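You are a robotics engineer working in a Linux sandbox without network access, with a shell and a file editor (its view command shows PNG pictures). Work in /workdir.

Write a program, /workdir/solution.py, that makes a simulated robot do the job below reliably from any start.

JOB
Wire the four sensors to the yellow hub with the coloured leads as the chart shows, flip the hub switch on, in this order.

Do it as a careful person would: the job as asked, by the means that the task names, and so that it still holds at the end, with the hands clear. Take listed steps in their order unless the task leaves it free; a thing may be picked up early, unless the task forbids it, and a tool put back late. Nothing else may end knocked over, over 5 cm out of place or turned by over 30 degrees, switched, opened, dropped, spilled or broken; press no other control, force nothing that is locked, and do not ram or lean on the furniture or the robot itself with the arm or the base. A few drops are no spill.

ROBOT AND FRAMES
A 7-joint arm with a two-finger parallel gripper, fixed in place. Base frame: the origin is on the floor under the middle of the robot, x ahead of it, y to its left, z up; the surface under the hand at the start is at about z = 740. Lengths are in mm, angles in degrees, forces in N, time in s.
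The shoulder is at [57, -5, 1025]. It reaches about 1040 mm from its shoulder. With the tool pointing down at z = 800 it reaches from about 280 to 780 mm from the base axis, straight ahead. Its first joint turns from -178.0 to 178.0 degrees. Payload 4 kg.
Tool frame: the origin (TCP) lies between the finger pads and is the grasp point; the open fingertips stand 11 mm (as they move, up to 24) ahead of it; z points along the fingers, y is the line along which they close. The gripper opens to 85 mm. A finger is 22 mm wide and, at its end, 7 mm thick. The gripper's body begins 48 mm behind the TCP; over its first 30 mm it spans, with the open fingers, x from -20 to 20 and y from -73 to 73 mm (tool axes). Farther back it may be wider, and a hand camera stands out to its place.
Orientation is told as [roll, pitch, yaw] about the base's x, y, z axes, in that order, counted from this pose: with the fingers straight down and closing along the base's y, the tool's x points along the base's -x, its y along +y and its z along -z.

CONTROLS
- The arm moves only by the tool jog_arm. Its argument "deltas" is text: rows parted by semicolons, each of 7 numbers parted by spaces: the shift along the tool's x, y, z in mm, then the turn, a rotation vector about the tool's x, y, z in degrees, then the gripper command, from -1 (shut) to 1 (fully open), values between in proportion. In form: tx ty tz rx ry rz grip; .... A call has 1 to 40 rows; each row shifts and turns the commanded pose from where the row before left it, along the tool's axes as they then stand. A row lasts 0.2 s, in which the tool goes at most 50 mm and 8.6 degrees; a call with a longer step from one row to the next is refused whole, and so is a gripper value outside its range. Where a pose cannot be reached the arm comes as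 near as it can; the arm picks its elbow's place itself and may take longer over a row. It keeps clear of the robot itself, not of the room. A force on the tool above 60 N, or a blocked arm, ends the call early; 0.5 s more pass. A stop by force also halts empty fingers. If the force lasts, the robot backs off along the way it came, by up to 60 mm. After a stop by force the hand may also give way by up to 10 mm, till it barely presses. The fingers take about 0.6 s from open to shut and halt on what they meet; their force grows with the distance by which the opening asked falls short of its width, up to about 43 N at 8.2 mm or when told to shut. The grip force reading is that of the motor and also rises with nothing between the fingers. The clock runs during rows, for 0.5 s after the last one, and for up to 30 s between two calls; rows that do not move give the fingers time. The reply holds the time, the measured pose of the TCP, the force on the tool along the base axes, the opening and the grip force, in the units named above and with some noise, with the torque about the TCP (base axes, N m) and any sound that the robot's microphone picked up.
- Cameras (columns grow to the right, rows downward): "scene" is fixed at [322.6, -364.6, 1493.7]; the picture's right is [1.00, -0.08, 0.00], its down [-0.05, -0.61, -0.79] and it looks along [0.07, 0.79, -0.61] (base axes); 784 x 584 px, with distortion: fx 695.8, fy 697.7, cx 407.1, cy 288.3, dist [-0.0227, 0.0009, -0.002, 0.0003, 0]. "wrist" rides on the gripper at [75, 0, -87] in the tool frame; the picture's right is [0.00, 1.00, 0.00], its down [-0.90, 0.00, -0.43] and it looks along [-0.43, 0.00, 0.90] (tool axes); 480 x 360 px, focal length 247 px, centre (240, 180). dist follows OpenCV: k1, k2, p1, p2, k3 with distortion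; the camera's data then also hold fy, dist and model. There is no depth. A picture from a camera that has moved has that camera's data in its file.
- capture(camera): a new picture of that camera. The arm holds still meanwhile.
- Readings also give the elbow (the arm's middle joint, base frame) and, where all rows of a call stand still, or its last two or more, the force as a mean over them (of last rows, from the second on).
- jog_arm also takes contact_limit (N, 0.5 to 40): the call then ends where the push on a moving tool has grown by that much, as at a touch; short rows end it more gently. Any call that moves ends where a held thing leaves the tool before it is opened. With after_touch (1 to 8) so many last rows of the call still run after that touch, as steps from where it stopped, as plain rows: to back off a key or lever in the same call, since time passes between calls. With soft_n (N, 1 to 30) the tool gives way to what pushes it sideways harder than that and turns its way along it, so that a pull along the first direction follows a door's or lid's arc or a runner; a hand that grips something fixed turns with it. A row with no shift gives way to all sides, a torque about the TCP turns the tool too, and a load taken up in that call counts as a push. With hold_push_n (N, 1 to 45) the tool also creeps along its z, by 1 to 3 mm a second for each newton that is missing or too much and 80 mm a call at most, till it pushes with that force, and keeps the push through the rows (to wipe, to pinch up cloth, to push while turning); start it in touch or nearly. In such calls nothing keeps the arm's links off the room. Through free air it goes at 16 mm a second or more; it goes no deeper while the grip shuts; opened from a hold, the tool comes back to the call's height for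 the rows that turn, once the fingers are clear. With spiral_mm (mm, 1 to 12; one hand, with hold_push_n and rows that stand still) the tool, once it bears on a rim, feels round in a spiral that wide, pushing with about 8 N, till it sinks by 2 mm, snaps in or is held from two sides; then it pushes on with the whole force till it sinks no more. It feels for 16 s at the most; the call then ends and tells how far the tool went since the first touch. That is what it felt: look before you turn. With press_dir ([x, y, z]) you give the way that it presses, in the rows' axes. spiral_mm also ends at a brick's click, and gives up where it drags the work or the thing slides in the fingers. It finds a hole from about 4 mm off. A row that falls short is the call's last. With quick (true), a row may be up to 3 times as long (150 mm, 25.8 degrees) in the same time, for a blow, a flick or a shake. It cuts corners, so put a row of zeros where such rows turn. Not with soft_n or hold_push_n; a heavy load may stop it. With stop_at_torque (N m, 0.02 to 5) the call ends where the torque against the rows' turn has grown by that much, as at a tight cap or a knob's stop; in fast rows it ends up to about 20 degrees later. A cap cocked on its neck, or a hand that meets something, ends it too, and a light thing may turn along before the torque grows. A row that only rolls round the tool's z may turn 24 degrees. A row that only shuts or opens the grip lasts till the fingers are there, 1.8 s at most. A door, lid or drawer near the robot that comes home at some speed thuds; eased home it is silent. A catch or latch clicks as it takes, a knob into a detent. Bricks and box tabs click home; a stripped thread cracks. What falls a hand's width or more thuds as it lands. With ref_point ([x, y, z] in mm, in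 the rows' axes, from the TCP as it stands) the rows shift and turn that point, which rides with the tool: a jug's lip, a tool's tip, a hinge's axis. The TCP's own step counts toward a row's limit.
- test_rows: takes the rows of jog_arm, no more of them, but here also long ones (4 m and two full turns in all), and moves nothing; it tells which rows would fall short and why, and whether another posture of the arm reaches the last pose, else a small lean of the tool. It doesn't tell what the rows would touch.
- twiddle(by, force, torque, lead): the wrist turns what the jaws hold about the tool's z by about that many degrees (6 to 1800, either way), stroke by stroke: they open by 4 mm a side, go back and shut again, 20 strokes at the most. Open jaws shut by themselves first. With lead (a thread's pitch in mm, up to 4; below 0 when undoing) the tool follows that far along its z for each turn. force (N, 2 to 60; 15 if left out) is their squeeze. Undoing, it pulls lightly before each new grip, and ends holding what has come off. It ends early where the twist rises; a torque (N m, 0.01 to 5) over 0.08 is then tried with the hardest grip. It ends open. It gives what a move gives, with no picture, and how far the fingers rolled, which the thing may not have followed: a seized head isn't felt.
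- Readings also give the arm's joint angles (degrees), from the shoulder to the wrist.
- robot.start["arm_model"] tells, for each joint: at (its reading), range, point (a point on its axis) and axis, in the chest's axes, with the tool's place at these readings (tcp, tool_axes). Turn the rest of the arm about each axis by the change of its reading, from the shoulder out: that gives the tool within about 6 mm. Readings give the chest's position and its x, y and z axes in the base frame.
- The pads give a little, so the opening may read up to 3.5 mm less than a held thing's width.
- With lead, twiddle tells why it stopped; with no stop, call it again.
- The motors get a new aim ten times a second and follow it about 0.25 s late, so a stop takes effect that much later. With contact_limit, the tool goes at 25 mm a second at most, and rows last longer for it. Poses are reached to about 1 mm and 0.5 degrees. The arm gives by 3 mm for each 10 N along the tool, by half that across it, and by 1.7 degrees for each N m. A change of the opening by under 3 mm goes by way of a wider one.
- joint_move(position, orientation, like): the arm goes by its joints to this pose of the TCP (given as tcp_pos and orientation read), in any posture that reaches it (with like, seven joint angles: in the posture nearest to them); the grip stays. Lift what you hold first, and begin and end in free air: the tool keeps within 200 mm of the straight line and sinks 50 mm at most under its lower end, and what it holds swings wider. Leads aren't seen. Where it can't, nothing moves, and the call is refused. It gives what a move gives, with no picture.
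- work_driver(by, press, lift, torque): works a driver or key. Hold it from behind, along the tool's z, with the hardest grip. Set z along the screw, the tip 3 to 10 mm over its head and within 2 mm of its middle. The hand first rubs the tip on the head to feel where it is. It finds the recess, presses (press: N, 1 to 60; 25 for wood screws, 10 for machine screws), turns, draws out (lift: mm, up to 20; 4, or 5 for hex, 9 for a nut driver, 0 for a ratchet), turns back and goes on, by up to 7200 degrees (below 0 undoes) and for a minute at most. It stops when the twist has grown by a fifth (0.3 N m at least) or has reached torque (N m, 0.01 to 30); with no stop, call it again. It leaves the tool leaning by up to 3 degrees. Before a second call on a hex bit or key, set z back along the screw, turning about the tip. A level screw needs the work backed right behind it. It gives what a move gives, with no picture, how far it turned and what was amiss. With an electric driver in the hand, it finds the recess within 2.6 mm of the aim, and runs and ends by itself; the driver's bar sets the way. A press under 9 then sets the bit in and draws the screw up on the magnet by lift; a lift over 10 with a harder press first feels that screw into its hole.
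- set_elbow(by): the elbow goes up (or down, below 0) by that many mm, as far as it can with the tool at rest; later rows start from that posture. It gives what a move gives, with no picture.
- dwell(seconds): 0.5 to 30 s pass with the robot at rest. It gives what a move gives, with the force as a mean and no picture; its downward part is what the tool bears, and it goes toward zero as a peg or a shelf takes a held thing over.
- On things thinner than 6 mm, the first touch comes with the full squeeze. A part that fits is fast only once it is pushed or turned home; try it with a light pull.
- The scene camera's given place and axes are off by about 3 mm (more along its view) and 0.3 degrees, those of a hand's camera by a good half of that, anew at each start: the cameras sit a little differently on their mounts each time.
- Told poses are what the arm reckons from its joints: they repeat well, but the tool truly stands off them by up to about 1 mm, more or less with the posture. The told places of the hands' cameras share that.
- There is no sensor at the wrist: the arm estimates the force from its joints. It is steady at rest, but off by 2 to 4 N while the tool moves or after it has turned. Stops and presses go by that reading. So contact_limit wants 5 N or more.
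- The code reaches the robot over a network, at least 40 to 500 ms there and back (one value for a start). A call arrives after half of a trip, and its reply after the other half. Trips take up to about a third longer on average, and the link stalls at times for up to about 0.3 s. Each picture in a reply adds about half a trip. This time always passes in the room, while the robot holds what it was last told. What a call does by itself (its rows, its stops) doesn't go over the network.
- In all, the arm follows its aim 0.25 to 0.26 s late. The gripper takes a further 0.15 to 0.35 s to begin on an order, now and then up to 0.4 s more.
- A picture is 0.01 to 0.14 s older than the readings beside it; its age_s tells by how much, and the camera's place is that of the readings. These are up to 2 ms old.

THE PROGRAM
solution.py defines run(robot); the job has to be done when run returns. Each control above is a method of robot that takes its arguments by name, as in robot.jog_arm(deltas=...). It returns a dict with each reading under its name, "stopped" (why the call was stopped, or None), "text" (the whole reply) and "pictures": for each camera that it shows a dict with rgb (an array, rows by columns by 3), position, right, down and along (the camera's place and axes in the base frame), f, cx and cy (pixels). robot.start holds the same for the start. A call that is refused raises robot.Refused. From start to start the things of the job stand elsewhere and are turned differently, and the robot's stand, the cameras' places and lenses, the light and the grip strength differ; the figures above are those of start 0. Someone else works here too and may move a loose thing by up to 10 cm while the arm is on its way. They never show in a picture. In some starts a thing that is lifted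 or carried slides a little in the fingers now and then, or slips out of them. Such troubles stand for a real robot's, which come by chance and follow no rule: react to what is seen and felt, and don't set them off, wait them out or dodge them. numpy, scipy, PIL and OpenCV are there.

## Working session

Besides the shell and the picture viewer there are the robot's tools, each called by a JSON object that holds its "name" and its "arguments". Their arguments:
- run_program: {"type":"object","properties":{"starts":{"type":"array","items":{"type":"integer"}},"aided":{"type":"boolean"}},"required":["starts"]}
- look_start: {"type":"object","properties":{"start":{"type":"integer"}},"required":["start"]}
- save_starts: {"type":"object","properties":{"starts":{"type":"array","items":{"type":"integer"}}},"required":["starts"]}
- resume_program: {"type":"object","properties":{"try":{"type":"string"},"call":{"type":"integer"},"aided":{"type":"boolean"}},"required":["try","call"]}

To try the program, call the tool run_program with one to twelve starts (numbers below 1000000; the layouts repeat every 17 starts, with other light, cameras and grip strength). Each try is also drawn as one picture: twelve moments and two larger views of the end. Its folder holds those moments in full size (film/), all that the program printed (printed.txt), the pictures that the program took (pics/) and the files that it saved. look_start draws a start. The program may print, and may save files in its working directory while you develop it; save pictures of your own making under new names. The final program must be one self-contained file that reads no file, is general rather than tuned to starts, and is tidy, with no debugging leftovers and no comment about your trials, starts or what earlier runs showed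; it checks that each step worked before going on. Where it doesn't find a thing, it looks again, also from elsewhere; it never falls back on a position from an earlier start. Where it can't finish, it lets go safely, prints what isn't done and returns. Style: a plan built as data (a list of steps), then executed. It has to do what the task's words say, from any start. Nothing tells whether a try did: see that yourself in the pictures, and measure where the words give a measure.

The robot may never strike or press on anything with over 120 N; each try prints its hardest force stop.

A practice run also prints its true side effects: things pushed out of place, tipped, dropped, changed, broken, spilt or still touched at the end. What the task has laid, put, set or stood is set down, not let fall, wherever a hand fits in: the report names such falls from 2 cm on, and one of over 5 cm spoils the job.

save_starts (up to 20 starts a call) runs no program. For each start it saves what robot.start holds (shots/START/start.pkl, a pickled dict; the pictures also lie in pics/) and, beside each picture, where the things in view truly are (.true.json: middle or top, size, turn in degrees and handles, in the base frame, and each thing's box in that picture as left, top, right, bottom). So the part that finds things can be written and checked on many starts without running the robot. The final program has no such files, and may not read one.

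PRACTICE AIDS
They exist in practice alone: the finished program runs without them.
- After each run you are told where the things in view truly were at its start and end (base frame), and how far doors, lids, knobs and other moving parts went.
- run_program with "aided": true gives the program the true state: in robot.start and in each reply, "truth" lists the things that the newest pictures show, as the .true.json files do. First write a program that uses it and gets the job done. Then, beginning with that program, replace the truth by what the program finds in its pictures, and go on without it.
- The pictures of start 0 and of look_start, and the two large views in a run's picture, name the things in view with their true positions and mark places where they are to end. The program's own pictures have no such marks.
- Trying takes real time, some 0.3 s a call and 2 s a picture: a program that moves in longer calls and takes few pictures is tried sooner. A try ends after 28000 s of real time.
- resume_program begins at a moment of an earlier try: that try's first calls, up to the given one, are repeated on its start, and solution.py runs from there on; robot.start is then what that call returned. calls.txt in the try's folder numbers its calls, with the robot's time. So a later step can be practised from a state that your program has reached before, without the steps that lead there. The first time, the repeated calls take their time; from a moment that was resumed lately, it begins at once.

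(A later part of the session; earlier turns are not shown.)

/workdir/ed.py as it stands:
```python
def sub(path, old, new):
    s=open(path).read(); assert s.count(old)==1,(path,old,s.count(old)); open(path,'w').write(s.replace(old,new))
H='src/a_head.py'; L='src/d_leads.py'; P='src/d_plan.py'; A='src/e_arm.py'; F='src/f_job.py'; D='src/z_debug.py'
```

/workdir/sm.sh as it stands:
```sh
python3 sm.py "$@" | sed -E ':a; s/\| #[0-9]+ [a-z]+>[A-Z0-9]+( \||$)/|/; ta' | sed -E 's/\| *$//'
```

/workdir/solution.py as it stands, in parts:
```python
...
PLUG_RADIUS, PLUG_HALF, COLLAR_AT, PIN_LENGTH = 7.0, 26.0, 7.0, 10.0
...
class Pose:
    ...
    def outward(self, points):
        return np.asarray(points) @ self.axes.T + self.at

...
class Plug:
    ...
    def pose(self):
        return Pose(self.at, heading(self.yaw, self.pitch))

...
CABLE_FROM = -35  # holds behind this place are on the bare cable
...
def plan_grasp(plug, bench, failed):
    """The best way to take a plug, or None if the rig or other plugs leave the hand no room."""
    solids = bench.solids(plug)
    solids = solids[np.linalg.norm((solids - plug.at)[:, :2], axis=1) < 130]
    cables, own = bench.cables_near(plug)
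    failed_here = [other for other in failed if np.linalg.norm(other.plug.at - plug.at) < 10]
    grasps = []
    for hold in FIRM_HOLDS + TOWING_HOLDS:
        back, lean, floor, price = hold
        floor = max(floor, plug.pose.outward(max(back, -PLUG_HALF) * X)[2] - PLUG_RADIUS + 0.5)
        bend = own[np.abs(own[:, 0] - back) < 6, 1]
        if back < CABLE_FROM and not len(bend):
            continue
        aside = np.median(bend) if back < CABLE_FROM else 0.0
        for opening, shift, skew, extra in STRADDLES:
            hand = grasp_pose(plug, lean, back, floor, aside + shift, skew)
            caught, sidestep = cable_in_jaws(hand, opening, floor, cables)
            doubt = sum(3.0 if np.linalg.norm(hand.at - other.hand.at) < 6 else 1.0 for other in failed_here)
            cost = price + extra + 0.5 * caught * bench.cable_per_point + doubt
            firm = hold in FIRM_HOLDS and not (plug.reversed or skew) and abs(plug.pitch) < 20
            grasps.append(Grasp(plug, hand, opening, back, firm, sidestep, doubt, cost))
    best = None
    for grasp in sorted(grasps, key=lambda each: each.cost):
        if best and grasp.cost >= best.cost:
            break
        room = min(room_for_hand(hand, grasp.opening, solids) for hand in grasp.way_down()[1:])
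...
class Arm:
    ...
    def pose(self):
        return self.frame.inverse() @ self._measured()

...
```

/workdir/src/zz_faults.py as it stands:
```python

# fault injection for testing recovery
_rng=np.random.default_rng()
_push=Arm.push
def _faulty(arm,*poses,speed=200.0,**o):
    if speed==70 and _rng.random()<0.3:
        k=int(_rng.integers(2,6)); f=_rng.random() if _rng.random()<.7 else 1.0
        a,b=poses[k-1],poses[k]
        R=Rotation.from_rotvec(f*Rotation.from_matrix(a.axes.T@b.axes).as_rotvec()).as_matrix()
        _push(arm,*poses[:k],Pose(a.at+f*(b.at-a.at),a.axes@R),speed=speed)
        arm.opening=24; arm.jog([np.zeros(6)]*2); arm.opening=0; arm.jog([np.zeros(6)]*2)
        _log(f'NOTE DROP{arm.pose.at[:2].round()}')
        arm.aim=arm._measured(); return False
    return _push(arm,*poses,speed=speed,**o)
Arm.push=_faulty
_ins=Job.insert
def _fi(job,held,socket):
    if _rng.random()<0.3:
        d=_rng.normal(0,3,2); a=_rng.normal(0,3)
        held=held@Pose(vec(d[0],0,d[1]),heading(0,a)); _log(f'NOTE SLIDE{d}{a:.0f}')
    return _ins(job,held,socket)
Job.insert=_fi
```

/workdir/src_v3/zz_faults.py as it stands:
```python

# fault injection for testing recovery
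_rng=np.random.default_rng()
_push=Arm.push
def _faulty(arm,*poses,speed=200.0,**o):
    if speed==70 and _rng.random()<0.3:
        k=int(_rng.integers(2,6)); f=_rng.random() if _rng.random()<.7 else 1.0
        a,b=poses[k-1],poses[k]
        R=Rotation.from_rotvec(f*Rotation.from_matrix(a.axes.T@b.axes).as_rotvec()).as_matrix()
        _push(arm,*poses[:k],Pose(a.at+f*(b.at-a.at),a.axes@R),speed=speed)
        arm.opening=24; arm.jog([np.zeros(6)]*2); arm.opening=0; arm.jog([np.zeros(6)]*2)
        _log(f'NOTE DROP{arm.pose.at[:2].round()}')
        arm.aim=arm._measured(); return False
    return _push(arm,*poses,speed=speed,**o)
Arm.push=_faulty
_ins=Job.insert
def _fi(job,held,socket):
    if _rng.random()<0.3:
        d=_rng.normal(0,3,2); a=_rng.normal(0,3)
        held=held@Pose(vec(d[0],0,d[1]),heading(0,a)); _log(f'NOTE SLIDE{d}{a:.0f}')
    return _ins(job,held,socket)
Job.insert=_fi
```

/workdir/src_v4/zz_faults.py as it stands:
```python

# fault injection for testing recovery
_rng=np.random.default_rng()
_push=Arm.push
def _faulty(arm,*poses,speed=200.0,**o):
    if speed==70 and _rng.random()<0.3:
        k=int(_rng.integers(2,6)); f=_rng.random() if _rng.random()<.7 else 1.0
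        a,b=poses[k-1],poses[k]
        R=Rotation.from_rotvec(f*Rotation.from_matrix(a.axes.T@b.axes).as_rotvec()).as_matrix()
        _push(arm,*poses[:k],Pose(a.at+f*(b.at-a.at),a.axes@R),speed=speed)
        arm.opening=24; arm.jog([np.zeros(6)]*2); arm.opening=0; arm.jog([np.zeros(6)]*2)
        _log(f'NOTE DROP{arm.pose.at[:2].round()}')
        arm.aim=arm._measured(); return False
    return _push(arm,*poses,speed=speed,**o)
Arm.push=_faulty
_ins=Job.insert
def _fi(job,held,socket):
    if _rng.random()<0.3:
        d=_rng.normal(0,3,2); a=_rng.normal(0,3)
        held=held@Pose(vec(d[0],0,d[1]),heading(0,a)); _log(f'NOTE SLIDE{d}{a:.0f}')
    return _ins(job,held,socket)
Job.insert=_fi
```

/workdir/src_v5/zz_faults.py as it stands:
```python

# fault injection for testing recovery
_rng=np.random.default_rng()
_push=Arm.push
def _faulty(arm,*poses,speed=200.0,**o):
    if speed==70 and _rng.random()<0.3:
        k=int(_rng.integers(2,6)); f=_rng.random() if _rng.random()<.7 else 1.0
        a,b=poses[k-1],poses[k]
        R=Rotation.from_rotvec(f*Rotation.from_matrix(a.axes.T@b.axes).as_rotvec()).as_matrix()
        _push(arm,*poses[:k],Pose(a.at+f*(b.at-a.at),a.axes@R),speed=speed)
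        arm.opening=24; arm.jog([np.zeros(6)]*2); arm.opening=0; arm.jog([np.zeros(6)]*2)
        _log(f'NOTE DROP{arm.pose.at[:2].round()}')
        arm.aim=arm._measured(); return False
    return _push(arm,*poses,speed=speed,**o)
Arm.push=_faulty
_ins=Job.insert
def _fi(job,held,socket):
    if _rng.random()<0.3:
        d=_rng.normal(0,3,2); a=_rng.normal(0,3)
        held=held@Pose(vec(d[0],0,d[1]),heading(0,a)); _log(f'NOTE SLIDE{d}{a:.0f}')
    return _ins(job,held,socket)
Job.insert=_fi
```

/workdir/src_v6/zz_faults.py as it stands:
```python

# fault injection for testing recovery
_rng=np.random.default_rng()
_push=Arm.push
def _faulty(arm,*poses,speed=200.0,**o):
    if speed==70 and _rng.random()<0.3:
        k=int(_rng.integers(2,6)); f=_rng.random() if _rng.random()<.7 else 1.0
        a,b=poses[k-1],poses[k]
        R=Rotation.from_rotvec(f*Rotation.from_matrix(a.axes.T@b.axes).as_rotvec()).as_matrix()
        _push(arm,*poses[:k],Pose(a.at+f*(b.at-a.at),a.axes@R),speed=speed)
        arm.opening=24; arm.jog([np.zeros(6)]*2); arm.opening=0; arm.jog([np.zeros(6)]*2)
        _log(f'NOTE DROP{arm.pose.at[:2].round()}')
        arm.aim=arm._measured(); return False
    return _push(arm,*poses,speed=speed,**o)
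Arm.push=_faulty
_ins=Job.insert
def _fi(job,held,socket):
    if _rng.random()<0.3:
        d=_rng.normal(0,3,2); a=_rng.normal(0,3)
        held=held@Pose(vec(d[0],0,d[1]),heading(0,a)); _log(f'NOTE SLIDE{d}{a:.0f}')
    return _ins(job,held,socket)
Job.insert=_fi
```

View /workdir/v/a.png

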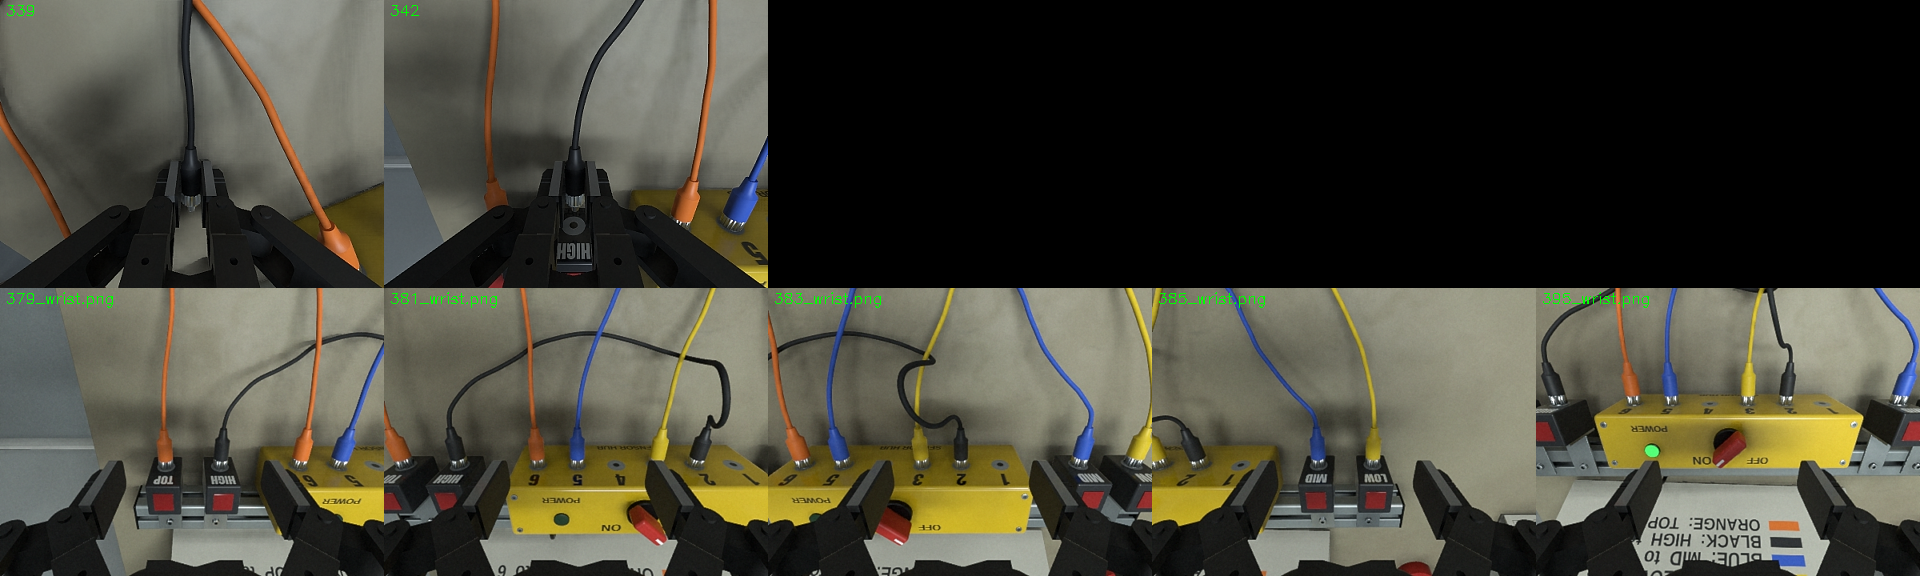

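```bash
cd /workdir && python3 - <<'E'
from ed import *
sub(P,'''        floor = max(floor, plug.pose.outward(max(back, -PLUG_HALF) * X)[2] - PLUG_RADIUS + 0.5)
        bend = own[np.abs(own[:, 0] - back) < 6, 1]
        if back < CABLE_FROM and not len(bend):
            continue
        aside = np.median(bend) if back < CABLE_FROM else 0.0
''','''        bend = own[np.abs(own[:, 0] - back) < 6, 1]
        if back > CABLE_FROM:
            aside, floor = 0.0, max(floor, plug.pose.outward(back * X)[2] - PLUG_RADIUS + 0.5)
        elif len(bend):
            aside = np.median(bend)
        else:
            continue
''')
sub('src/zz_faults.py',"if speed==70 and _rng.random()<0.3:\n        k=int(_rng.integers(2,6))","if o.get('contact_limit')==7 and len(poses)==5 and _rng.random()<0.3:\n        k=int(_rng.integers(1,5))")
E
./build.sh; rm -rf src_v6; cp -r src src_v6; cat src/zz_faults.py >> solution.py
```

```text
(no output)
```

{"name": "run_program", "arguments": {"starts": [90,91,92,93,99,101], "aided": true}}

```text
start 90: the program ran to its end; ended at 600 s after 345 calls; force stops 0; side effects: none; picture: runs/029_start90/film.png
truly, at the start (base frame, mm): yellow lead middle [301.0, 48.0, 744.0]; yellow plug middle [400.0, 133.0, 747.0], turned -61.0 degrees; yellow plug middle [426.0, 86.0, 747.0], turned -62.0 degrees; black lead middle [342.0, -169.0, 743.0]; black plug middle [467.0, -132.0, 747.0], turned -86.0 degrees; black plug middle [471.0, -186.0, 747.0], turned -86.0 degrees; orange lead middle [415.0, -298.0, 743.0]; orange plug middle [541.0, -263.0, 747.0], turned -86.0 degrees; orange plug middle [544.0, -316.0, 747.0], turned -86.0 degrees; blue lead middle [391.0, 20.0, 743.0]; blue plug middle [519.0, 45.0, 747.0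], turned -91.0 degrees; blue plug middle [518.0, -9.0, 747.0], turned -91.0 degrees; hub switch middle [592.0, -50.0, 831.0], turned to 0.0 degrees (shut 0.0, open 90.0)
truly, at the end (base frame, mm): yellow lead middle [430.0, 81.0, 762.0]; yellow plug middle [549.0, 185.0, 785.0], turned -90.0 degrees; yellow plug middle [549.0, -30.0, 785.0], turned -90.0 degrees; black lead middle [434.0, -106.0, 761.0]; black plug middle [549.0, 10.0, 785.0], turned -90.0 degrees; black plug middle [549.0, -230.0, 785.0], turned -90.0 degrees; orange lead middle [424.0, -215.0, 762.0]; orange plug middle [549.0, -150.0, 785.0], turned -90.0 degrees; orange plug middle [549.0, -285.0, 785.0], turned -90.0 degrees; blue lead middle [433.0, 10.0, 762.0]; blue plug middle [549.0, 130.0, 785.0], turned -90.0 degrees; blue plug middle [549.0, -110.0, 785.0], turned -90.0 degrees; hub switch middle [592.0, -50.0, 831.0], turned to 89.9 degrees (shut 0.0, open 90.0); wiring chart middle [800.0, -109.0, 873.0], turned -93.0 degrees
truly, parts that move: hub switch turns from 0 (shut) to 90 (open) degrees: 0 at the start, 0 to 89.9 on the way, 89.9 at the end
The chart shows yellow: LOW to 3, blue: MID to 5, black: HIGH to 2, orange: TOP to 6
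seat plug 4 of 8: the plug slipped out of the fingers
seat plug 7 of 8: the plug slipped out of the fingers
Done: the sensors are wired as the chart shows and the hub is switched on.

start 91: the program ran to its end; ended at 917 s after 489 calls; force stops 0; side effects: none; picture: runs/029_start91/film.png
truly, at the start (base frame, mm): yellow lead middle [163.0, 441.0, 743.0]; yellow plug middle [219.0, 559.0, 747.0], turned -37.0 degrees; yellow plug middle [262.0, 526.0, 747.0], turned -37.0 degrees; black lead middle [343.0, 233.0, 743.0]; black plug middle [428.0, 332.0, 747.0], turned -52.0 degrees; black plug middle [461.0, 290.0, 747.0], turned -52.0 degrees; orange lead middle [513.0, 101.0, 743.0]; orange plug middle [519.0, 232.0, 747.0], turned -15.0 degrees; orange plug middle [572.0, 218.0, 747.0], turned -15.0 degrees; blue lead middle [272.0, 243.0, 744.0]; blue plug middle [292.0, 371.0, 747.0], turned -20.0 degrees; blue plug middle [339.0, 355.0, 747.0], turned -21.0 degrees; hub switch middle [454.0, 454.0, 831.0], turned to 0.0 degrees (shut 0.0, open 90.0)
truly, at the end (base frame, mm): yellow lead middle [251.0, 428.0, 762.0]; yellow plug middle [257.0, 589.0, 785.0], turned -45.0 degrees; yellow plug middle [409.0, 438.0, 785.0], turned -45.0 degrees; black lead middle [383.0, 300.0, 762.0]; black plug middle [381.0, 466.0, 785.0], turned -45.0 degrees; black plug middle [550.0, 296.0, 785.0], turned -45.0 degrees; orange lead middle [456.0, 215.0, 761.0]; orange plug middle [494.0, 353.0, 785.0], turned -45.0 degrees; orange plug middle [590.0, 257.0, 785.0], turned -45.0 degrees; blue lead middle [304.0, 380.0, 760.0]; blue plug middle [296.0, 550.0, 785.0], turned -44.0 degrees; blue plug middle [466.0, 381.0, 785.0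], turned -45.0 degrees; hub switch middle [454.0, 454.0, 831.0], turned to 89.9 degrees (shut 0.0, open 90.0); wiring chart middle [550.0, 643.0, 873.0], turned -45.0 degrees
truly, parts that move: hub switch turns from 0 (shut) to 90 (open) degrees: 0 at the start, 0 to 89.9 on the way, 89.9 at the end
The chart shows yellow: LOW to 3, blue: MID to 5, black: HIGH to 2, orange: TOP to 6
seat plug 1 of 8: the plug slipped out of the fingers
seat plug 2 of 8: the plug slipped out of the fingers
seat plug 2 of 8: the plug slipped out of the fingers
seat plug 3 of 8: the plug slipped out of the fingers
seat plug 6 of 8: the plug slipped out of the fingers
The yellow plug did not snap into LOW; it is laid down for a new grip.
seat plug 6 of 8: the plug slipped out of the fingers
seat plug 8 of 8: the plug slipped out of the fingers
Done: the sensors are wired as the chart shows and the hub is switched on.

start 92: the program ran to its end; ended at 804 s after 437 calls; force stops 0; side effects: none; picture: runs/029_start92/film.png
truly, at the start (base frame, mm): yellow lead middle [232.0, 426.0, 743.0]; yellow plug middle [292.0, 543.0, 747.0], turned -39.0 degrees; yellow plug middle [334.0, 509.0, 747.0], turned -39.0 degrees; black lead middle [392.0, 243.0, 744.0]; black plug middle [476.0, 336.0, 747.0], turned -50.0 degrees; black plug middle [514.0, 300.0, 747.0], turned -54.0 degrees; orange lead middle [370.0, 104.0, 743.0]; orange plug middle [473.0, 181.0, 747.0], turned -61.0 degrees; orange plug middle [498.0, 137.0, 747.0], turned -67.0 degrees; blue lead middle [273.0, 233.0, 743.0]; blue plug middle [316.0, 356.0, 747.0], turned -31.0 degrees; blue plug middle [362.0, 328.0, 747.0], turned -32.0 degrees; hub switch middle [489.0, 419.0, 831.0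], turned to 0.0 degrees (shut 0.0, open 90.0)
truly, at the end (base frame, mm): yellow lead middle [285.0, 394.0, 762.0]; yellow plug middle [293.0, 554.0, 785.0], turned -45.0 degrees; yellow plug middle [444.0, 402.0, 785.0], turned -45.0 degrees; black lead middle [418.0, 266.0, 761.0]; black plug middle [416.0, 430.0, 785.0], turned -44.0 degrees; black plug middle [586.0, 261.0, 785.0], turned -45.0 degrees; orange lead middle [489.0, 181.0, 762.0]; orange plug middle [529.0, 317.0, 785.0], turned -45.0 degrees; orange plug middle [625.0, 222.0, 785.0], turned -45.0 degrees; blue lead middle [335.0, 348.0, 761.0]; blue plug middle [331.0, 515.0, 785.0], turned -45.0 degrees; blue plug middle [501.0, 346.0, 785.0], turned -46.0 degrees; hub switch middle [489.0, 419.0, 831.0], turned to 90.0 degrees (shut 0.0, open 90.0); wiring chart middle [604.0, 607.0, 873.0], turned -46.0 degrees
truly, parts that move: hub switch turns from 0 (shut) to 90 (open) degrees: 0 at the start, 0 to 90 on the way, 90 at the end
The chart shows yellow: LOW to 3, blue: MID to 5, black: HIGH to 2, orange: TOP to 6
seat plug 1 of 8: the plug slipped out of the fingers
seat plug 2 of 8: the plug slipped out of the fingers
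The blue plug did not snap into 5; it is laid down for a new grip.
seat plug 3 of 8: the plug slipped out of the fingers
seat plug 5 of 8: the plug slipped out of the fingers
Done: the sensors are wired as the chart shows and the hub is switched on.

start 93: the program ran to its end; ended at 612 s after 395 calls; force stops 0; side effects: none; picture: runs/029_start93/film.png
truly, at the start (base frame, mm): yellow lead middle [167.0, 503.0, 743.0]; yellow plug middle [267.0, 588.0, 747.0], turned -62.0 degrees; yellow plug middle [293.0, 540.0, 747.0], turned -62.0 degrees; black lead middle [354.0, 211.0, 743.0]; black plug middle [421.0, 323.0, 747.0], turned -43.0 degrees; black plug middle [460.0, 287.0, 747.0], turned -43.0 degrees; orange lead middle [475.0, 117.0, 743.0]; orange plug middle [493.0, 246.0, 747.0], turned -20.0 degrees; orange plug middle [544.0, 228.0, 747.0], turned -20.0 degrees; blue lead middle [210.0, 380.0, 743.0]; blue plug middle [324.0, 444.0, 747.0], turned -72.0 degrees; blue plug middle [340.0, 393.0, 747.0], turned -72.0 degrees; hub switch middle [489.0, 419.0, 831.0], turned to 0.0 degrees (shut 0.0, open 90.0); valve middle [-14.0, 651.0, 752.0], turned 135.0 degrees
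truly, at the end (base frame, mm): yellow lead middle [286.0, 393.0, 762.0]; yellow plug middle [293.0, 554.0, 785.0], turned -45.0 degrees; yellow plug middle [444.0, 402.0, 785.0], turned -46.0 degrees; black lead middle [420.0, 263.0, 763.0]; black plug middle [416.0, 430.0, 785.0], turned -45.0 degrees; black plug middle [586.0, 261.0, 785.0], turned -45.0 degrees; orange lead middle [483.0, 188.0, 761.0]; orange plug middle [529.0, 317.0, 785.0], turned -45.0 degrees; orange plug middle [625.0, 222.0, 786.0], turned -45.0 degrees; blue lead middle [335.0, 348.0, 761.0]; blue plug middle [331.0, 515.0, 785.0], turned -45.0 degrees; blue plug middle [501.0, 346.0, 785.0], turned -45.0 degrees; hub switch middle [489.0, 419.0, 831.0], turned to 90.0 degrees (shut 0.0, open 90.0); wiring chart middle [626.0, 583.0, 873.0], turned -44.0 degrees
truly, parts that move: hub switch turns from 0 (shut) to 90 (open) degrees: 0 at the start, 0 to 90 on the way, 90 at the end
The chart shows yellow: LOW to 3, blue: MID to 5, black: HIGH to 2, orange: TOP to 6
seat plug 1 of 8: the plug slipped out of the fingers
seat plug 2 of 8: the plug slipped out of the fingers
seat plug 2 of 8: the plug slipped out of the fingers
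Done: the sensors are wired as the chart shows and the hub is switched on.

start 99: the program ran to its end; ended at 635 s after 396 calls; force stops 0; side effects: none; picture: runs/029_start99/film.png
truly, at the start (base frame, mm): yellow lead middle [158.0, 466.0, 743.0]; yellow plug middle [261.0, 546.0, 747.0], turned -64.0 degrees; yellow plug middle [285.0, 497.0, 747.0], turned -64.0 degrees; black lead middle [313.0, 282.0, 743.0]; black plug middle [408.0, 372.0, 747.0], turned -58.0 degrees; black plug middle [436.0, 326.0, 747.0], turned -58.0 degrees; orange lead middle [397.0, 151.0, 743.0]; orange plug middle [450.0, 271.0, 747.0], turned -36.0 degrees; orange plug middle [494.0, 239.0, 747.0], turned -36.0 degrees; blue lead middle [356.0, 344.0, 748.0]; blue plug middle [371.0, 473.0, 747.0], turned -17.0 degrees; blue plug middle [422.0, 457.0, 747.0], turned -17.0 degrees; hub switch middle [489.0, 489.0, 831.0], turned to 0.0 degrees (shut 0.0, open 90.0)
truly, at the end (base frame, mm): yellow lead middle [284.0, 465.0, 762.0]; yellow plug middle [293.0, 625.0, 785.0], turned -45.0 degrees; yellow plug middle [444.0, 473.0, 785.0], turned -45.0 degrees; black lead middle [426.0, 328.0, 761.0]; black plug middle [417.0, 500.0, 785.0], turned -43.0 degrees; black plug middle [586.0, 332.0, 785.0], turned -45.0 degrees; orange lead middle [487.0, 254.0, 761.0]; orange plug middle [529.0, 388.0, 785.0], turned -45.0 degrees; orange plug middle [625.0, 293.0, 785.0], turned -45.0 degrees; blue lead middle [335.0, 419.0, 764.0]; blue plug middle [331.0, 586.0, 785.0], turned -45.0 degrees; blue plug middle [501.0, 416.0, 785.0], turned -45.0 degrees; hub switch middle [489.0, 489.0, 831.0], turned to 90.0 degrees (shut 0.0, open 90.0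); wiring chart middle [656.0, 618.0, 873.0], turned -48.0 degrees
truly, parts that move: hub switch turns from 0 (shut) to 90 (open) degrees: 0 at the start, 0 to 90 on the way, 90 at the end
The chart shows yellow: LOW to 3, blue: MID to 5, black: HIGH to 2, orange: TOP to 6
seat plug 1 of 8: the plug slipped out of the fingers
seat plug 2 of 8: the plug slipped out of the fingers
The yellow plug did not snap into 3; it is laid down for a new grip.
seat plug 7 of 8: the plug slipped out of the fingers
Done: the sensors are wired as the chart shows and the hub is switched on.

start 101: the program ran to its end; ended at 650 s after 405 calls; force stops 0; side effects: none; picture: runs/029_start101/film.png
truly, at the start (base frame, mm): yellow lead middle [196.0, 366.0, 744.0]; yellow plug middle [227.0, 493.0, 747.0], turned -25.0 degrees; yellow plug middle [276.0, 470.0, 747.0], turned -26.0 degrees; black lead middle [356.0, 322.0, 743.0]; black plug middle [469.0, 387.0, 747.0], turned -72.0 degrees; black plug middle [486.0, 336.0, 747.0], turned -72.0 degrees; orange lead middle [504.0, 180.0, 743.0]; orange plug middle [565.0, 296.0, 747.0], turned -40.0 degrees; orange plug middle [607.0, 261.0, 747.0], turned -40.0 degrees; blue lead middle [251.0, 391.0, 743.0]; blue plug middle [351.0, 476.0, 747.0], turned -62.0 degrees; blue plug middle [376.0, 428.0, 747.0], turned -62.0 degrees; hub switch middle [489.0, 489.0, 831.0], turned to 0.0 degrees (shut 0.0, open 90.0)
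truly, at the end (base frame, mm): yellow lead middle [282.0, 468.0, 761.0]; yellow plug middle [293.0, 625.0, 785.0], turned -45.0 degrees; yellow plug middle [444.0, 473.0, 785.0], turned -45.0 degrees; black lead middle [426.0, 331.0, 759.0]; black plug middle [416.0, 501.0, 785.0], turned -44.0 degrees; black plug middle [586.0, 331.0, 786.0], turned -45.0 degrees; orange lead middle [487.0, 254.0, 761.0]; orange plug middle [529.0, 388.0, 785.0], turned -46.0 degrees; orange plug middle [625.0, 293.0, 785.0], turned -45.0 degrees; blue lead middle [332.0, 422.0, 763.0]; blue plug middle [330.0, 585.0, 786.0], turned -45.0 degrees; blue plug middle [501.0, 416.0, 785.0], turned -45.0 degrees; hub switch middle [489.0, 489.0, 831.0], turned to 90.0 degrees (shut 0.0, open 90.0); wiring chart middle [659.0, 617.0, 873.0], turned -47.0 degrees
truly, parts that move: hub switch turns from 0 (shut) to 90 (open) degrees: 0 at the start, 0 to 90 on the way, 90 at the end
The chart shows yellow: LOW to 3, blue: MID to 5, black: HIGH to 2, orange: TOP to 6
seat plug 2 of 8: the plug slipped out of the fingers
seat plug 2 of 8: the plug slipped out of the fingers
seat plug 8 of 8: the fingers closed to 0.0 mm, not on the blue plug alone
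seat plug 8 of 8: the blue plug is no longer seen under the hand
Done: the sensors are wired as the chart shows and the hub is switched on.
```

```bash
cd /workdir && ./sm.sh '029*'
```

```text
029_start90 | #139 bla>2 DROP[-72.  59.] !!the plug slipped out of the fingers | #250 bla>HIGH DROP[-113. -149.] flightstop [-113. -149.   67.] [ 1. -1. -2.] !!the plug slipped out of the fingers 
029_start91 | #50 blu>MID DROP[-99. 180.] flightstop [-99. 180.  67.] [2. 2. 0.] !!the plug slipped out of the fingers | #75 bla>HIGH SLIDE[-2.5 -4.7]-1 shift 6.0 SPIRAL in[ 0.4  0.2 -5.7] | #106 bla>2 DROP[-95.  60.] flightstop [-95.  60.  66.] [2. 1. 1.] !!the plug slipped out of the fingers | #132 bla>2 DROP[-96.  57.] flightstop [-96.  57.  67.] [-0.  1. -1.] !!the plug slipped out of the fingers | #188 blu>5 DROP[-99. -60.] flightstop [-99. -60.  67.] [-1.  1. -3.] !!the plug slipped out of the fingers | #297 ora>6 THUD DROP[-114. -204.] flightstop [-114. -204.  136.] [0. 0. 1.] !!the plug slipped out of the fingers | #320 yel>LOW SLIDE[-4.5 -4.9]-1 shift 9.0 NOT-IN park | #347 yel>LOW DROP[-98. 235.] flightstop [-98. 235.  68.] [ 2. -0.  1.] !!the plug slipped out of the fingers | #428 yel>LOW b-27,c4.2 park DROP[-147.  205.] !!the plug slipped out of the fingers | #452 yel>LOW SLIDE[0.4 1.6]-2 shift 16.5
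    slides #174[-0.4  0.4 -0.5]t92
029_start92 | #51 blu>P park DROP[-169.   77.] flightstop [-169.   77.   66.] [ 2.  1. -3.] !!the plug slipped out of the fingers | #76 blu>P park | #126 blu>5 DROP[-71. -60.] !!the plug slipped out of the fingers | #153 blu>5 SLIDE[-6.5 -1.4]1 shift 8.0 NOT-IN park | #210 bla>P b-44,c4.6 park DROP[-149. -122.] !!the plug slipped out of the fingers | #262 yel>LOW SLIDE[-3.5  3.5]-1 SPIRAL in[-3.2  0.1  2. ] | #292 ora>TOP DROP[-189. -212.] flightstop [-189. -212.   67.] [-1.  0.  0.] !!the plug slipped out of the fingers 
029_start93 | #52 bla>2 DROP[-99.  61.] flightstop [-99.  61.  66.] [ 0. -0.  0.] !!the plug slipped out of the fingers | #77 ora>6 SLIDE[ 2.1 -3.6]-6 SPIRAL in[ 1.6 -0.4 -4.7] | #106 ora>TOP DROP[ -98. -226.] flightstop [ -98. -226.   67.] [ 0. -0. -0.] !!the plug slipped out of the fingers | #132 bla>HIGH DROP[ -98. -180.] flightstop [ -98. -180.   67.] [ 2. -1.  2.] !!the plug slipped out of the fingers | #186 ora>TOP SLIDE[-2.   9.7]1 shift -5.0 SPIRAL in[-1.8 -0.5  8.9] | #330 yel>LOW b-27,c4.6 park 
029_start99 | #53 ora>TOP DROP[ -99. -235.] flightstop [ -99. -235.   67.] [-3.  1. -2.] !!the plug slipped out of the fingers | #79 bla>HIGH SLIDE[ 2.8 -3.7]-2 SPIRAL in[ 4.8  0.1 -6.4] | #108 yel>LOW DROP[-126.  202.] flightstop [-126.  202.   67.] [ 1. -3. -0.] !!the plug slipped out of the fingers | #164 blu>5 SLIDE[2.8 1.1]-3 shift -3.5 in[2.1 0.1 0. ] | #191 bla>2 SLIDE[0.  1.2]5 | #248 yel>3 SLIDE[3.9 4.8]-1 shift -8.5 NOT-IN park | #303 yel>LOW DROP[-112.  198.] flightstop [-112.  198.   66.] [-3.  1. -0.] !!the plug slipped out of the fingers | #356 blu>MID b-4,c1.9
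029_start101 | #57 bla>2 SLIDE[-0.7 -4.3]-2 shift 4.0 SPIRAL in[-0.2  0.1 -4.9] | #86 blu>5 THUD DROP[-97. -60.] flightstop [-97. -60. 139.] [ 2.  0. -1.] !!the plug slipped out of the fingers | #110 ora>6 DROP[ -99. -100.] flightstop [ -99. -100.   66.] [ 3.  1. -1.] !!the plug slipped out of the fingers | #162 ora>TOP SLIDE[-2.7 -1.8]-1 shift 4.5 in[-2.1 -0.1 -2.4] | #188 blu>5 SLIDE[ 4.  -0.3]0 in[ 3.4 -0.1 -0.7] | #216 yel>3 SLIDE[ 0.1 -3.6]-8 shift 4.5 SPIRAL in[-0.2  0.2 -4.9] | #246 ora>6 b-4,c2.5 | #278 bla>HIGH SLIDE[-3.8  0.4]3 shift 3.5 in[-3.6  0.1  0.7] | #304 blu>MID b-60,c7.0 !!the fingers closed to 0.0 mm, not on the blue plug alone | #323 blu>MID b-60,c7.7 park | #346 blu>MID !!the blue plug is no longer seen under the hand | #364 blu>MID b-12,c2.8 SPIRAL
    slides #261[-2.3 -0.4  0.7]t79 #265[-0.1  0.2 -0. ]t92
```

```bash
cd /workdir && ./build.sh clean && wc -l solution.py && md5sum solution.py && awk 'length>120{print FILENAME": "FNR": "length}' solution.py; python3 - <<'E'
import ast,re
s=open('solution.py').read(); t=ast.parse(s)
names=set()
for n in ast.walk(t):
    if isinstance(n,(ast.FunctionDef,ast.ClassDef)): names.add(n.name)
    elif isinstance(n,ast.Name) and isinstance(n.ctx,ast.Store): names.add(n.id)
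    elif isinstance(n,ast.alias): names.add(n.asname or n.name)
    elif isinstance(n,ast.arg): names.add(n.arg)
    elif isinstance(n,ast.Attribute) and isinstance(n.ctx,ast.Store): names.add(n.attr)
print('once only:',[n for n in names if len(re.findall(r'\b'+n+r'\b',s))<2])
print([l for l in s.split('\n') if re.search(r'open\(|truth|pickle|trial|debug|start \d',l)])
E
cat src/b_rig.py src/c_chart.py
```

```text
1261 solution.py
e54374c7aabb969309235c9538bca359  solution.py
once only: ['__matmul__', 'run']
[]
# ---------------------------------------------------------------- seeing the rig

def yellow_and_red(rgb):
    r, g, b = cv2.split(cv2.GaussianBlur(rgb.astype(np.float32), (0, 0), 0.8))
    warmth = (r - b) / (r + 12.0)
    hue = (g - b) / np.maximum(r - b, 1.0)
    return ramp(warmth, 0.35, 0.55) * ramp(hue, 0.5, 0.65), ramp(warmth, 0.25, 0.45) * ramp(hue, 0.22, 0.12)


def find_rig(view):
    """The rig's rough frame, from the hub's yellow lid and the red knob and sensor windows."""
    yellow, red = yellow_and_red(view.rgb)
    red_marks = np.array([(0, 0, KNOB_TOP - 6)] + [(-6, y, 76) for y in SENSORS.values()], float)
    lid = grid((-20, 0, 22), (-116, -100, -60, -40, 40, 60, 80, 100, 116), [HUB_TOP])
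    around = np.vstack([grid((-20, 0, 20), (-175, 175), [HUB_TOP]),
                        grid([42], np.linspace(-110, 110, 8), [HUB_TOP]),
                        grid([FACE_X - 12], np.linspace(-110, 110, 8), [0])])
    front = grid([FACE_X], np.linspace(-115, 115, 8), [14])
    hub = np.vstack([lid, front])
    soft_red = cv2.GaussianBlur(cv2.dilate(red, np.ones((3, 3))), (0, 0), 2.0)
    soft_yellow = cv2.GaussianBlur(yellow, (0, 0), 1.5)

    def frame_of(guess):
        return Pose(vec(guess[0], guess[1], TABLE_Z), heading(guess[2]))

    def score(guess):
        frame = frame_of(guess)
        return (view.sample(soft_yellow, frame.outward(hub)).mean()
                - view.sample(soft_yellow, frame.outward(around)).mean()
                + view.sample(soft_red, frame.outward(red_marks)).mean())

    _, _, stats, middles = cv2.connectedComponentsWithStats((red > 0.4).astype(np.uint8))
    guesses = []
    for blob in 1 + np.argsort(-stats[1:, cv2.CC_STAT_AREA])[:25]:
        for mark in red_marks:
            place = view.at_height(middles[blob], TABLE_Z + mark[2])
            if np.hypot(*place[:2]) < 1100:
                outward = np.degrees(np.arctan2(place[1], place[0]))
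                guesses += [vec(*(place - heading(yaw) @ mark)[:2], yaw) for yaw in outward + np.arange(-84, 85, 3)]
    if not guesses:
        return None
    best, quality = polish(score, max(guesses, key=score), (4, 4, 2))
    return frame_of(best) if quality > 1.15 else None


def find_ring(view, place, reach):
    """The pixel of the socket ring within `reach` of `place` on the rig's face, or None."""
    if np.dot(place - view.camera.at, X) < 0.3 * np.linalg.norm(place - view.camera.at):
        return None
    step, half = 0.4, 30
    offsets = step * np.arange(-half - int(reach / step), half + int(reach / step) + 1)
    patch = place + offsets[None, :, None] * Y + offsets[:, None, None] * Z
    radius = step * np.hypot(*np.mgrid[-half:half + 1, -half:half + 1])
    ring = cv2.GaussianBlur(((radius > HOLE_RADIUS) & (radius < RING_RADIUS)).astype(np.float32), (0, 0), 2.0)
    match = cv2.matchTemplate(view.sample(view.rgb[..., 2].astype(np.float32), patch), ring, cv2.TM_CCOEFF_NORMED)
    row, column = np.unravel_index(match.argmax(), match.shape)
    if match.max() < 0.75 or not (0 < row < len(match) - 1 and 0 < column < len(match) - 1):
        return None
    up, left = (offsets[half + i] + step * 0.5 * (a - c) / min(a - 2 * b + c, -1e-6) for i, (a, b, c) in
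                ((row, match[row - 1:row + 2, column]), (column, match[row, column - 1:column + 2])))
    return view.project(place + left * Y + up * Z)


def calibrate(pictures, rough, height_doubt):
    """Fits the rig's frame and the hand camera's mount to the socket rings in several pictures."""
    def unpack(values):
        return (rough @ Pose(values[:3], heading(values[3])),
                Pose(values[4:7], Rotation.from_rotvec(values[7:], degrees=True).as_matrix()))

    def misses(values, sightings):
        return np.concatenate([View(picture, *unpack(values)).project(place) - pixel
                               for picture, place, pixel in sightings])

    spread = vec(30, 30, height_doubt, 5, 2, 2, 3, 0.2, 0.2, 0.2)
    values = np.zeros(10)
    for reach in (17, 8, 3):
        sightings = [(picture, place, find_ring(View(picture, *unpack(values)), place, reach))
                     for picture in pictures for place in map(socket_place, SOCKETS)]
        sightings = [sighting for sighting in sightings if sighting[2] is not None]
        if len(sightings) < 2 * len(pictures):
            raise Trouble("too few sockets are seen")
        values = least_squares(lambda v: np.concatenate([misses(v, sightings) / 0.5, v / spread]),
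                               values, loss="soft_l1").x
    if np.median(np.abs(misses(values, sightings))) > 0.8:
        raise Trouble("the sockets seen do not fit the rig")
    return unpack(values)


def lamp_is_lit(view):
    red, green, blue = view.sample(view.rgb, grid((-2, 2), (-2, 2), [0]) + LAMP).mean(0)
    lid = view.sample(view.rgb, grid((-2, 2), (-16, 16), [0]) + LAMP).mean(0)
    return green > max(1.5 * red, 1.3 * blue, 0.8 * lid[1])


# ---------------------------------------------------------------- reading the chart

# The share of the paper's red, green and blue that each ink takes away.
INKS = {"yellow": (-0.1, 0.08, 0.7), "blue": (0.7, 0.5, 0.0), "black": (0.7, 0.7, 0.7), "orange": (-0.1, 0.4, 0.7)}
# Where the diagram draws each socket, in widths of its yellow hub, to the left of that hub's middle.
TERMINALS = {"LOW": 0.948, "MID": 0.733, "HIGH": -0.733, "TOP": -0.948,
             **{name: y / 250.0 for name, y in PORTS.items()}}
CHART_PLANE = Pose(vec(200, 0, 133), heading(0, -35))


def ink_below(sheet, middle, along, name, size):
    """The colour of the wire that leaves the diagram's socket `name` downward, or None."""
    down = vec(-along[1], along[0])
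    strip = (middle - TERMINALS[name] * size * along + np.linspace(-0.06, 0.06, 19)[None, :, None] * size * along
             + np.linspace(0.1, 0.3, 32)[:, None, None] * size * down)
    strip = cv2.remap(sheet, strip.astype(np.float32), None, cv2.INTER_LINEAR)
    paper = strip[strip.min(2) >= np.percentile(strip.min(2), 80)].mean(0)
    taken = 1.0 - strip / np.maximum(paper, 1.0)
    edge = np.flatnonzero(np.median(taken.max(2), axis=1) < 0.25)
    if len(edge) == 0 or not 2 < edge[0] < 26:
        return None
    wire = ndimage.uniform_filter1d(taken[edge[0] + 2:edge[0] + 6].mean(0), 3, axis=0)
    wire = wire[np.linalg.norm(wire, axis=1).argmax()]
    if np.linalg.norm(wire) < 0.25:
        return None
    return max(INKS, key=lambda colour: np.dot(wire, INKS[colour]) / np.linalg.norm(INKS[colour]))


def read_wiring(view):
    """The chart's wiring as {colour: (sensor, hub port)}, or None if it is not all legible."""
    points = np.arange(350, -350, -1)[None, :, None] * Y + np.arange(220, -80, -1)[:, None, None] * Z
    sheet = view.sample(view.rgb.astype(np.float32), CHART_PLANE.outward(points))
    block = ndimage.binary_fill_holes(yellow_and_red(sheet)[0] > 0.5).astype(np.uint8)
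    block = cv2.morphologyEx(cv2.morphologyEx(block, cv2.MORPH_CLOSE, np.ones((1, 15))),
                             cv2.MORPH_OPEN, np.ones((25, 25)))
    outlines = cv2.findContours(block, cv2.RETR_EXTERNAL, cv2.CHAIN_APPROX_SIMPLE)[0]
    for outline in sorted(outlines, key=cv2.contourArea, reverse=True):
        box = cv2.boxPoints(cv2.minAreaRect(outline)).astype(float)
        side = max(box[1] - box[0], box[2] - box[1], key=np.linalg.norm)
        size = np.linalg.norm(side)
        inks = {name: ink_below(sheet, box.mean(0), side * np.sign(side[0]) / size, name, size) for name in TERMINALS}
        wiring = {colour: tuple(name for name in TERMINALS if inks[name] == colour) for colour in COLOURS}
        if all(len(ends) == 2 and ends[0] in SENSORS and ends[1] in PORTS for ends in wiring.values()):
            return wiring
    return None
```

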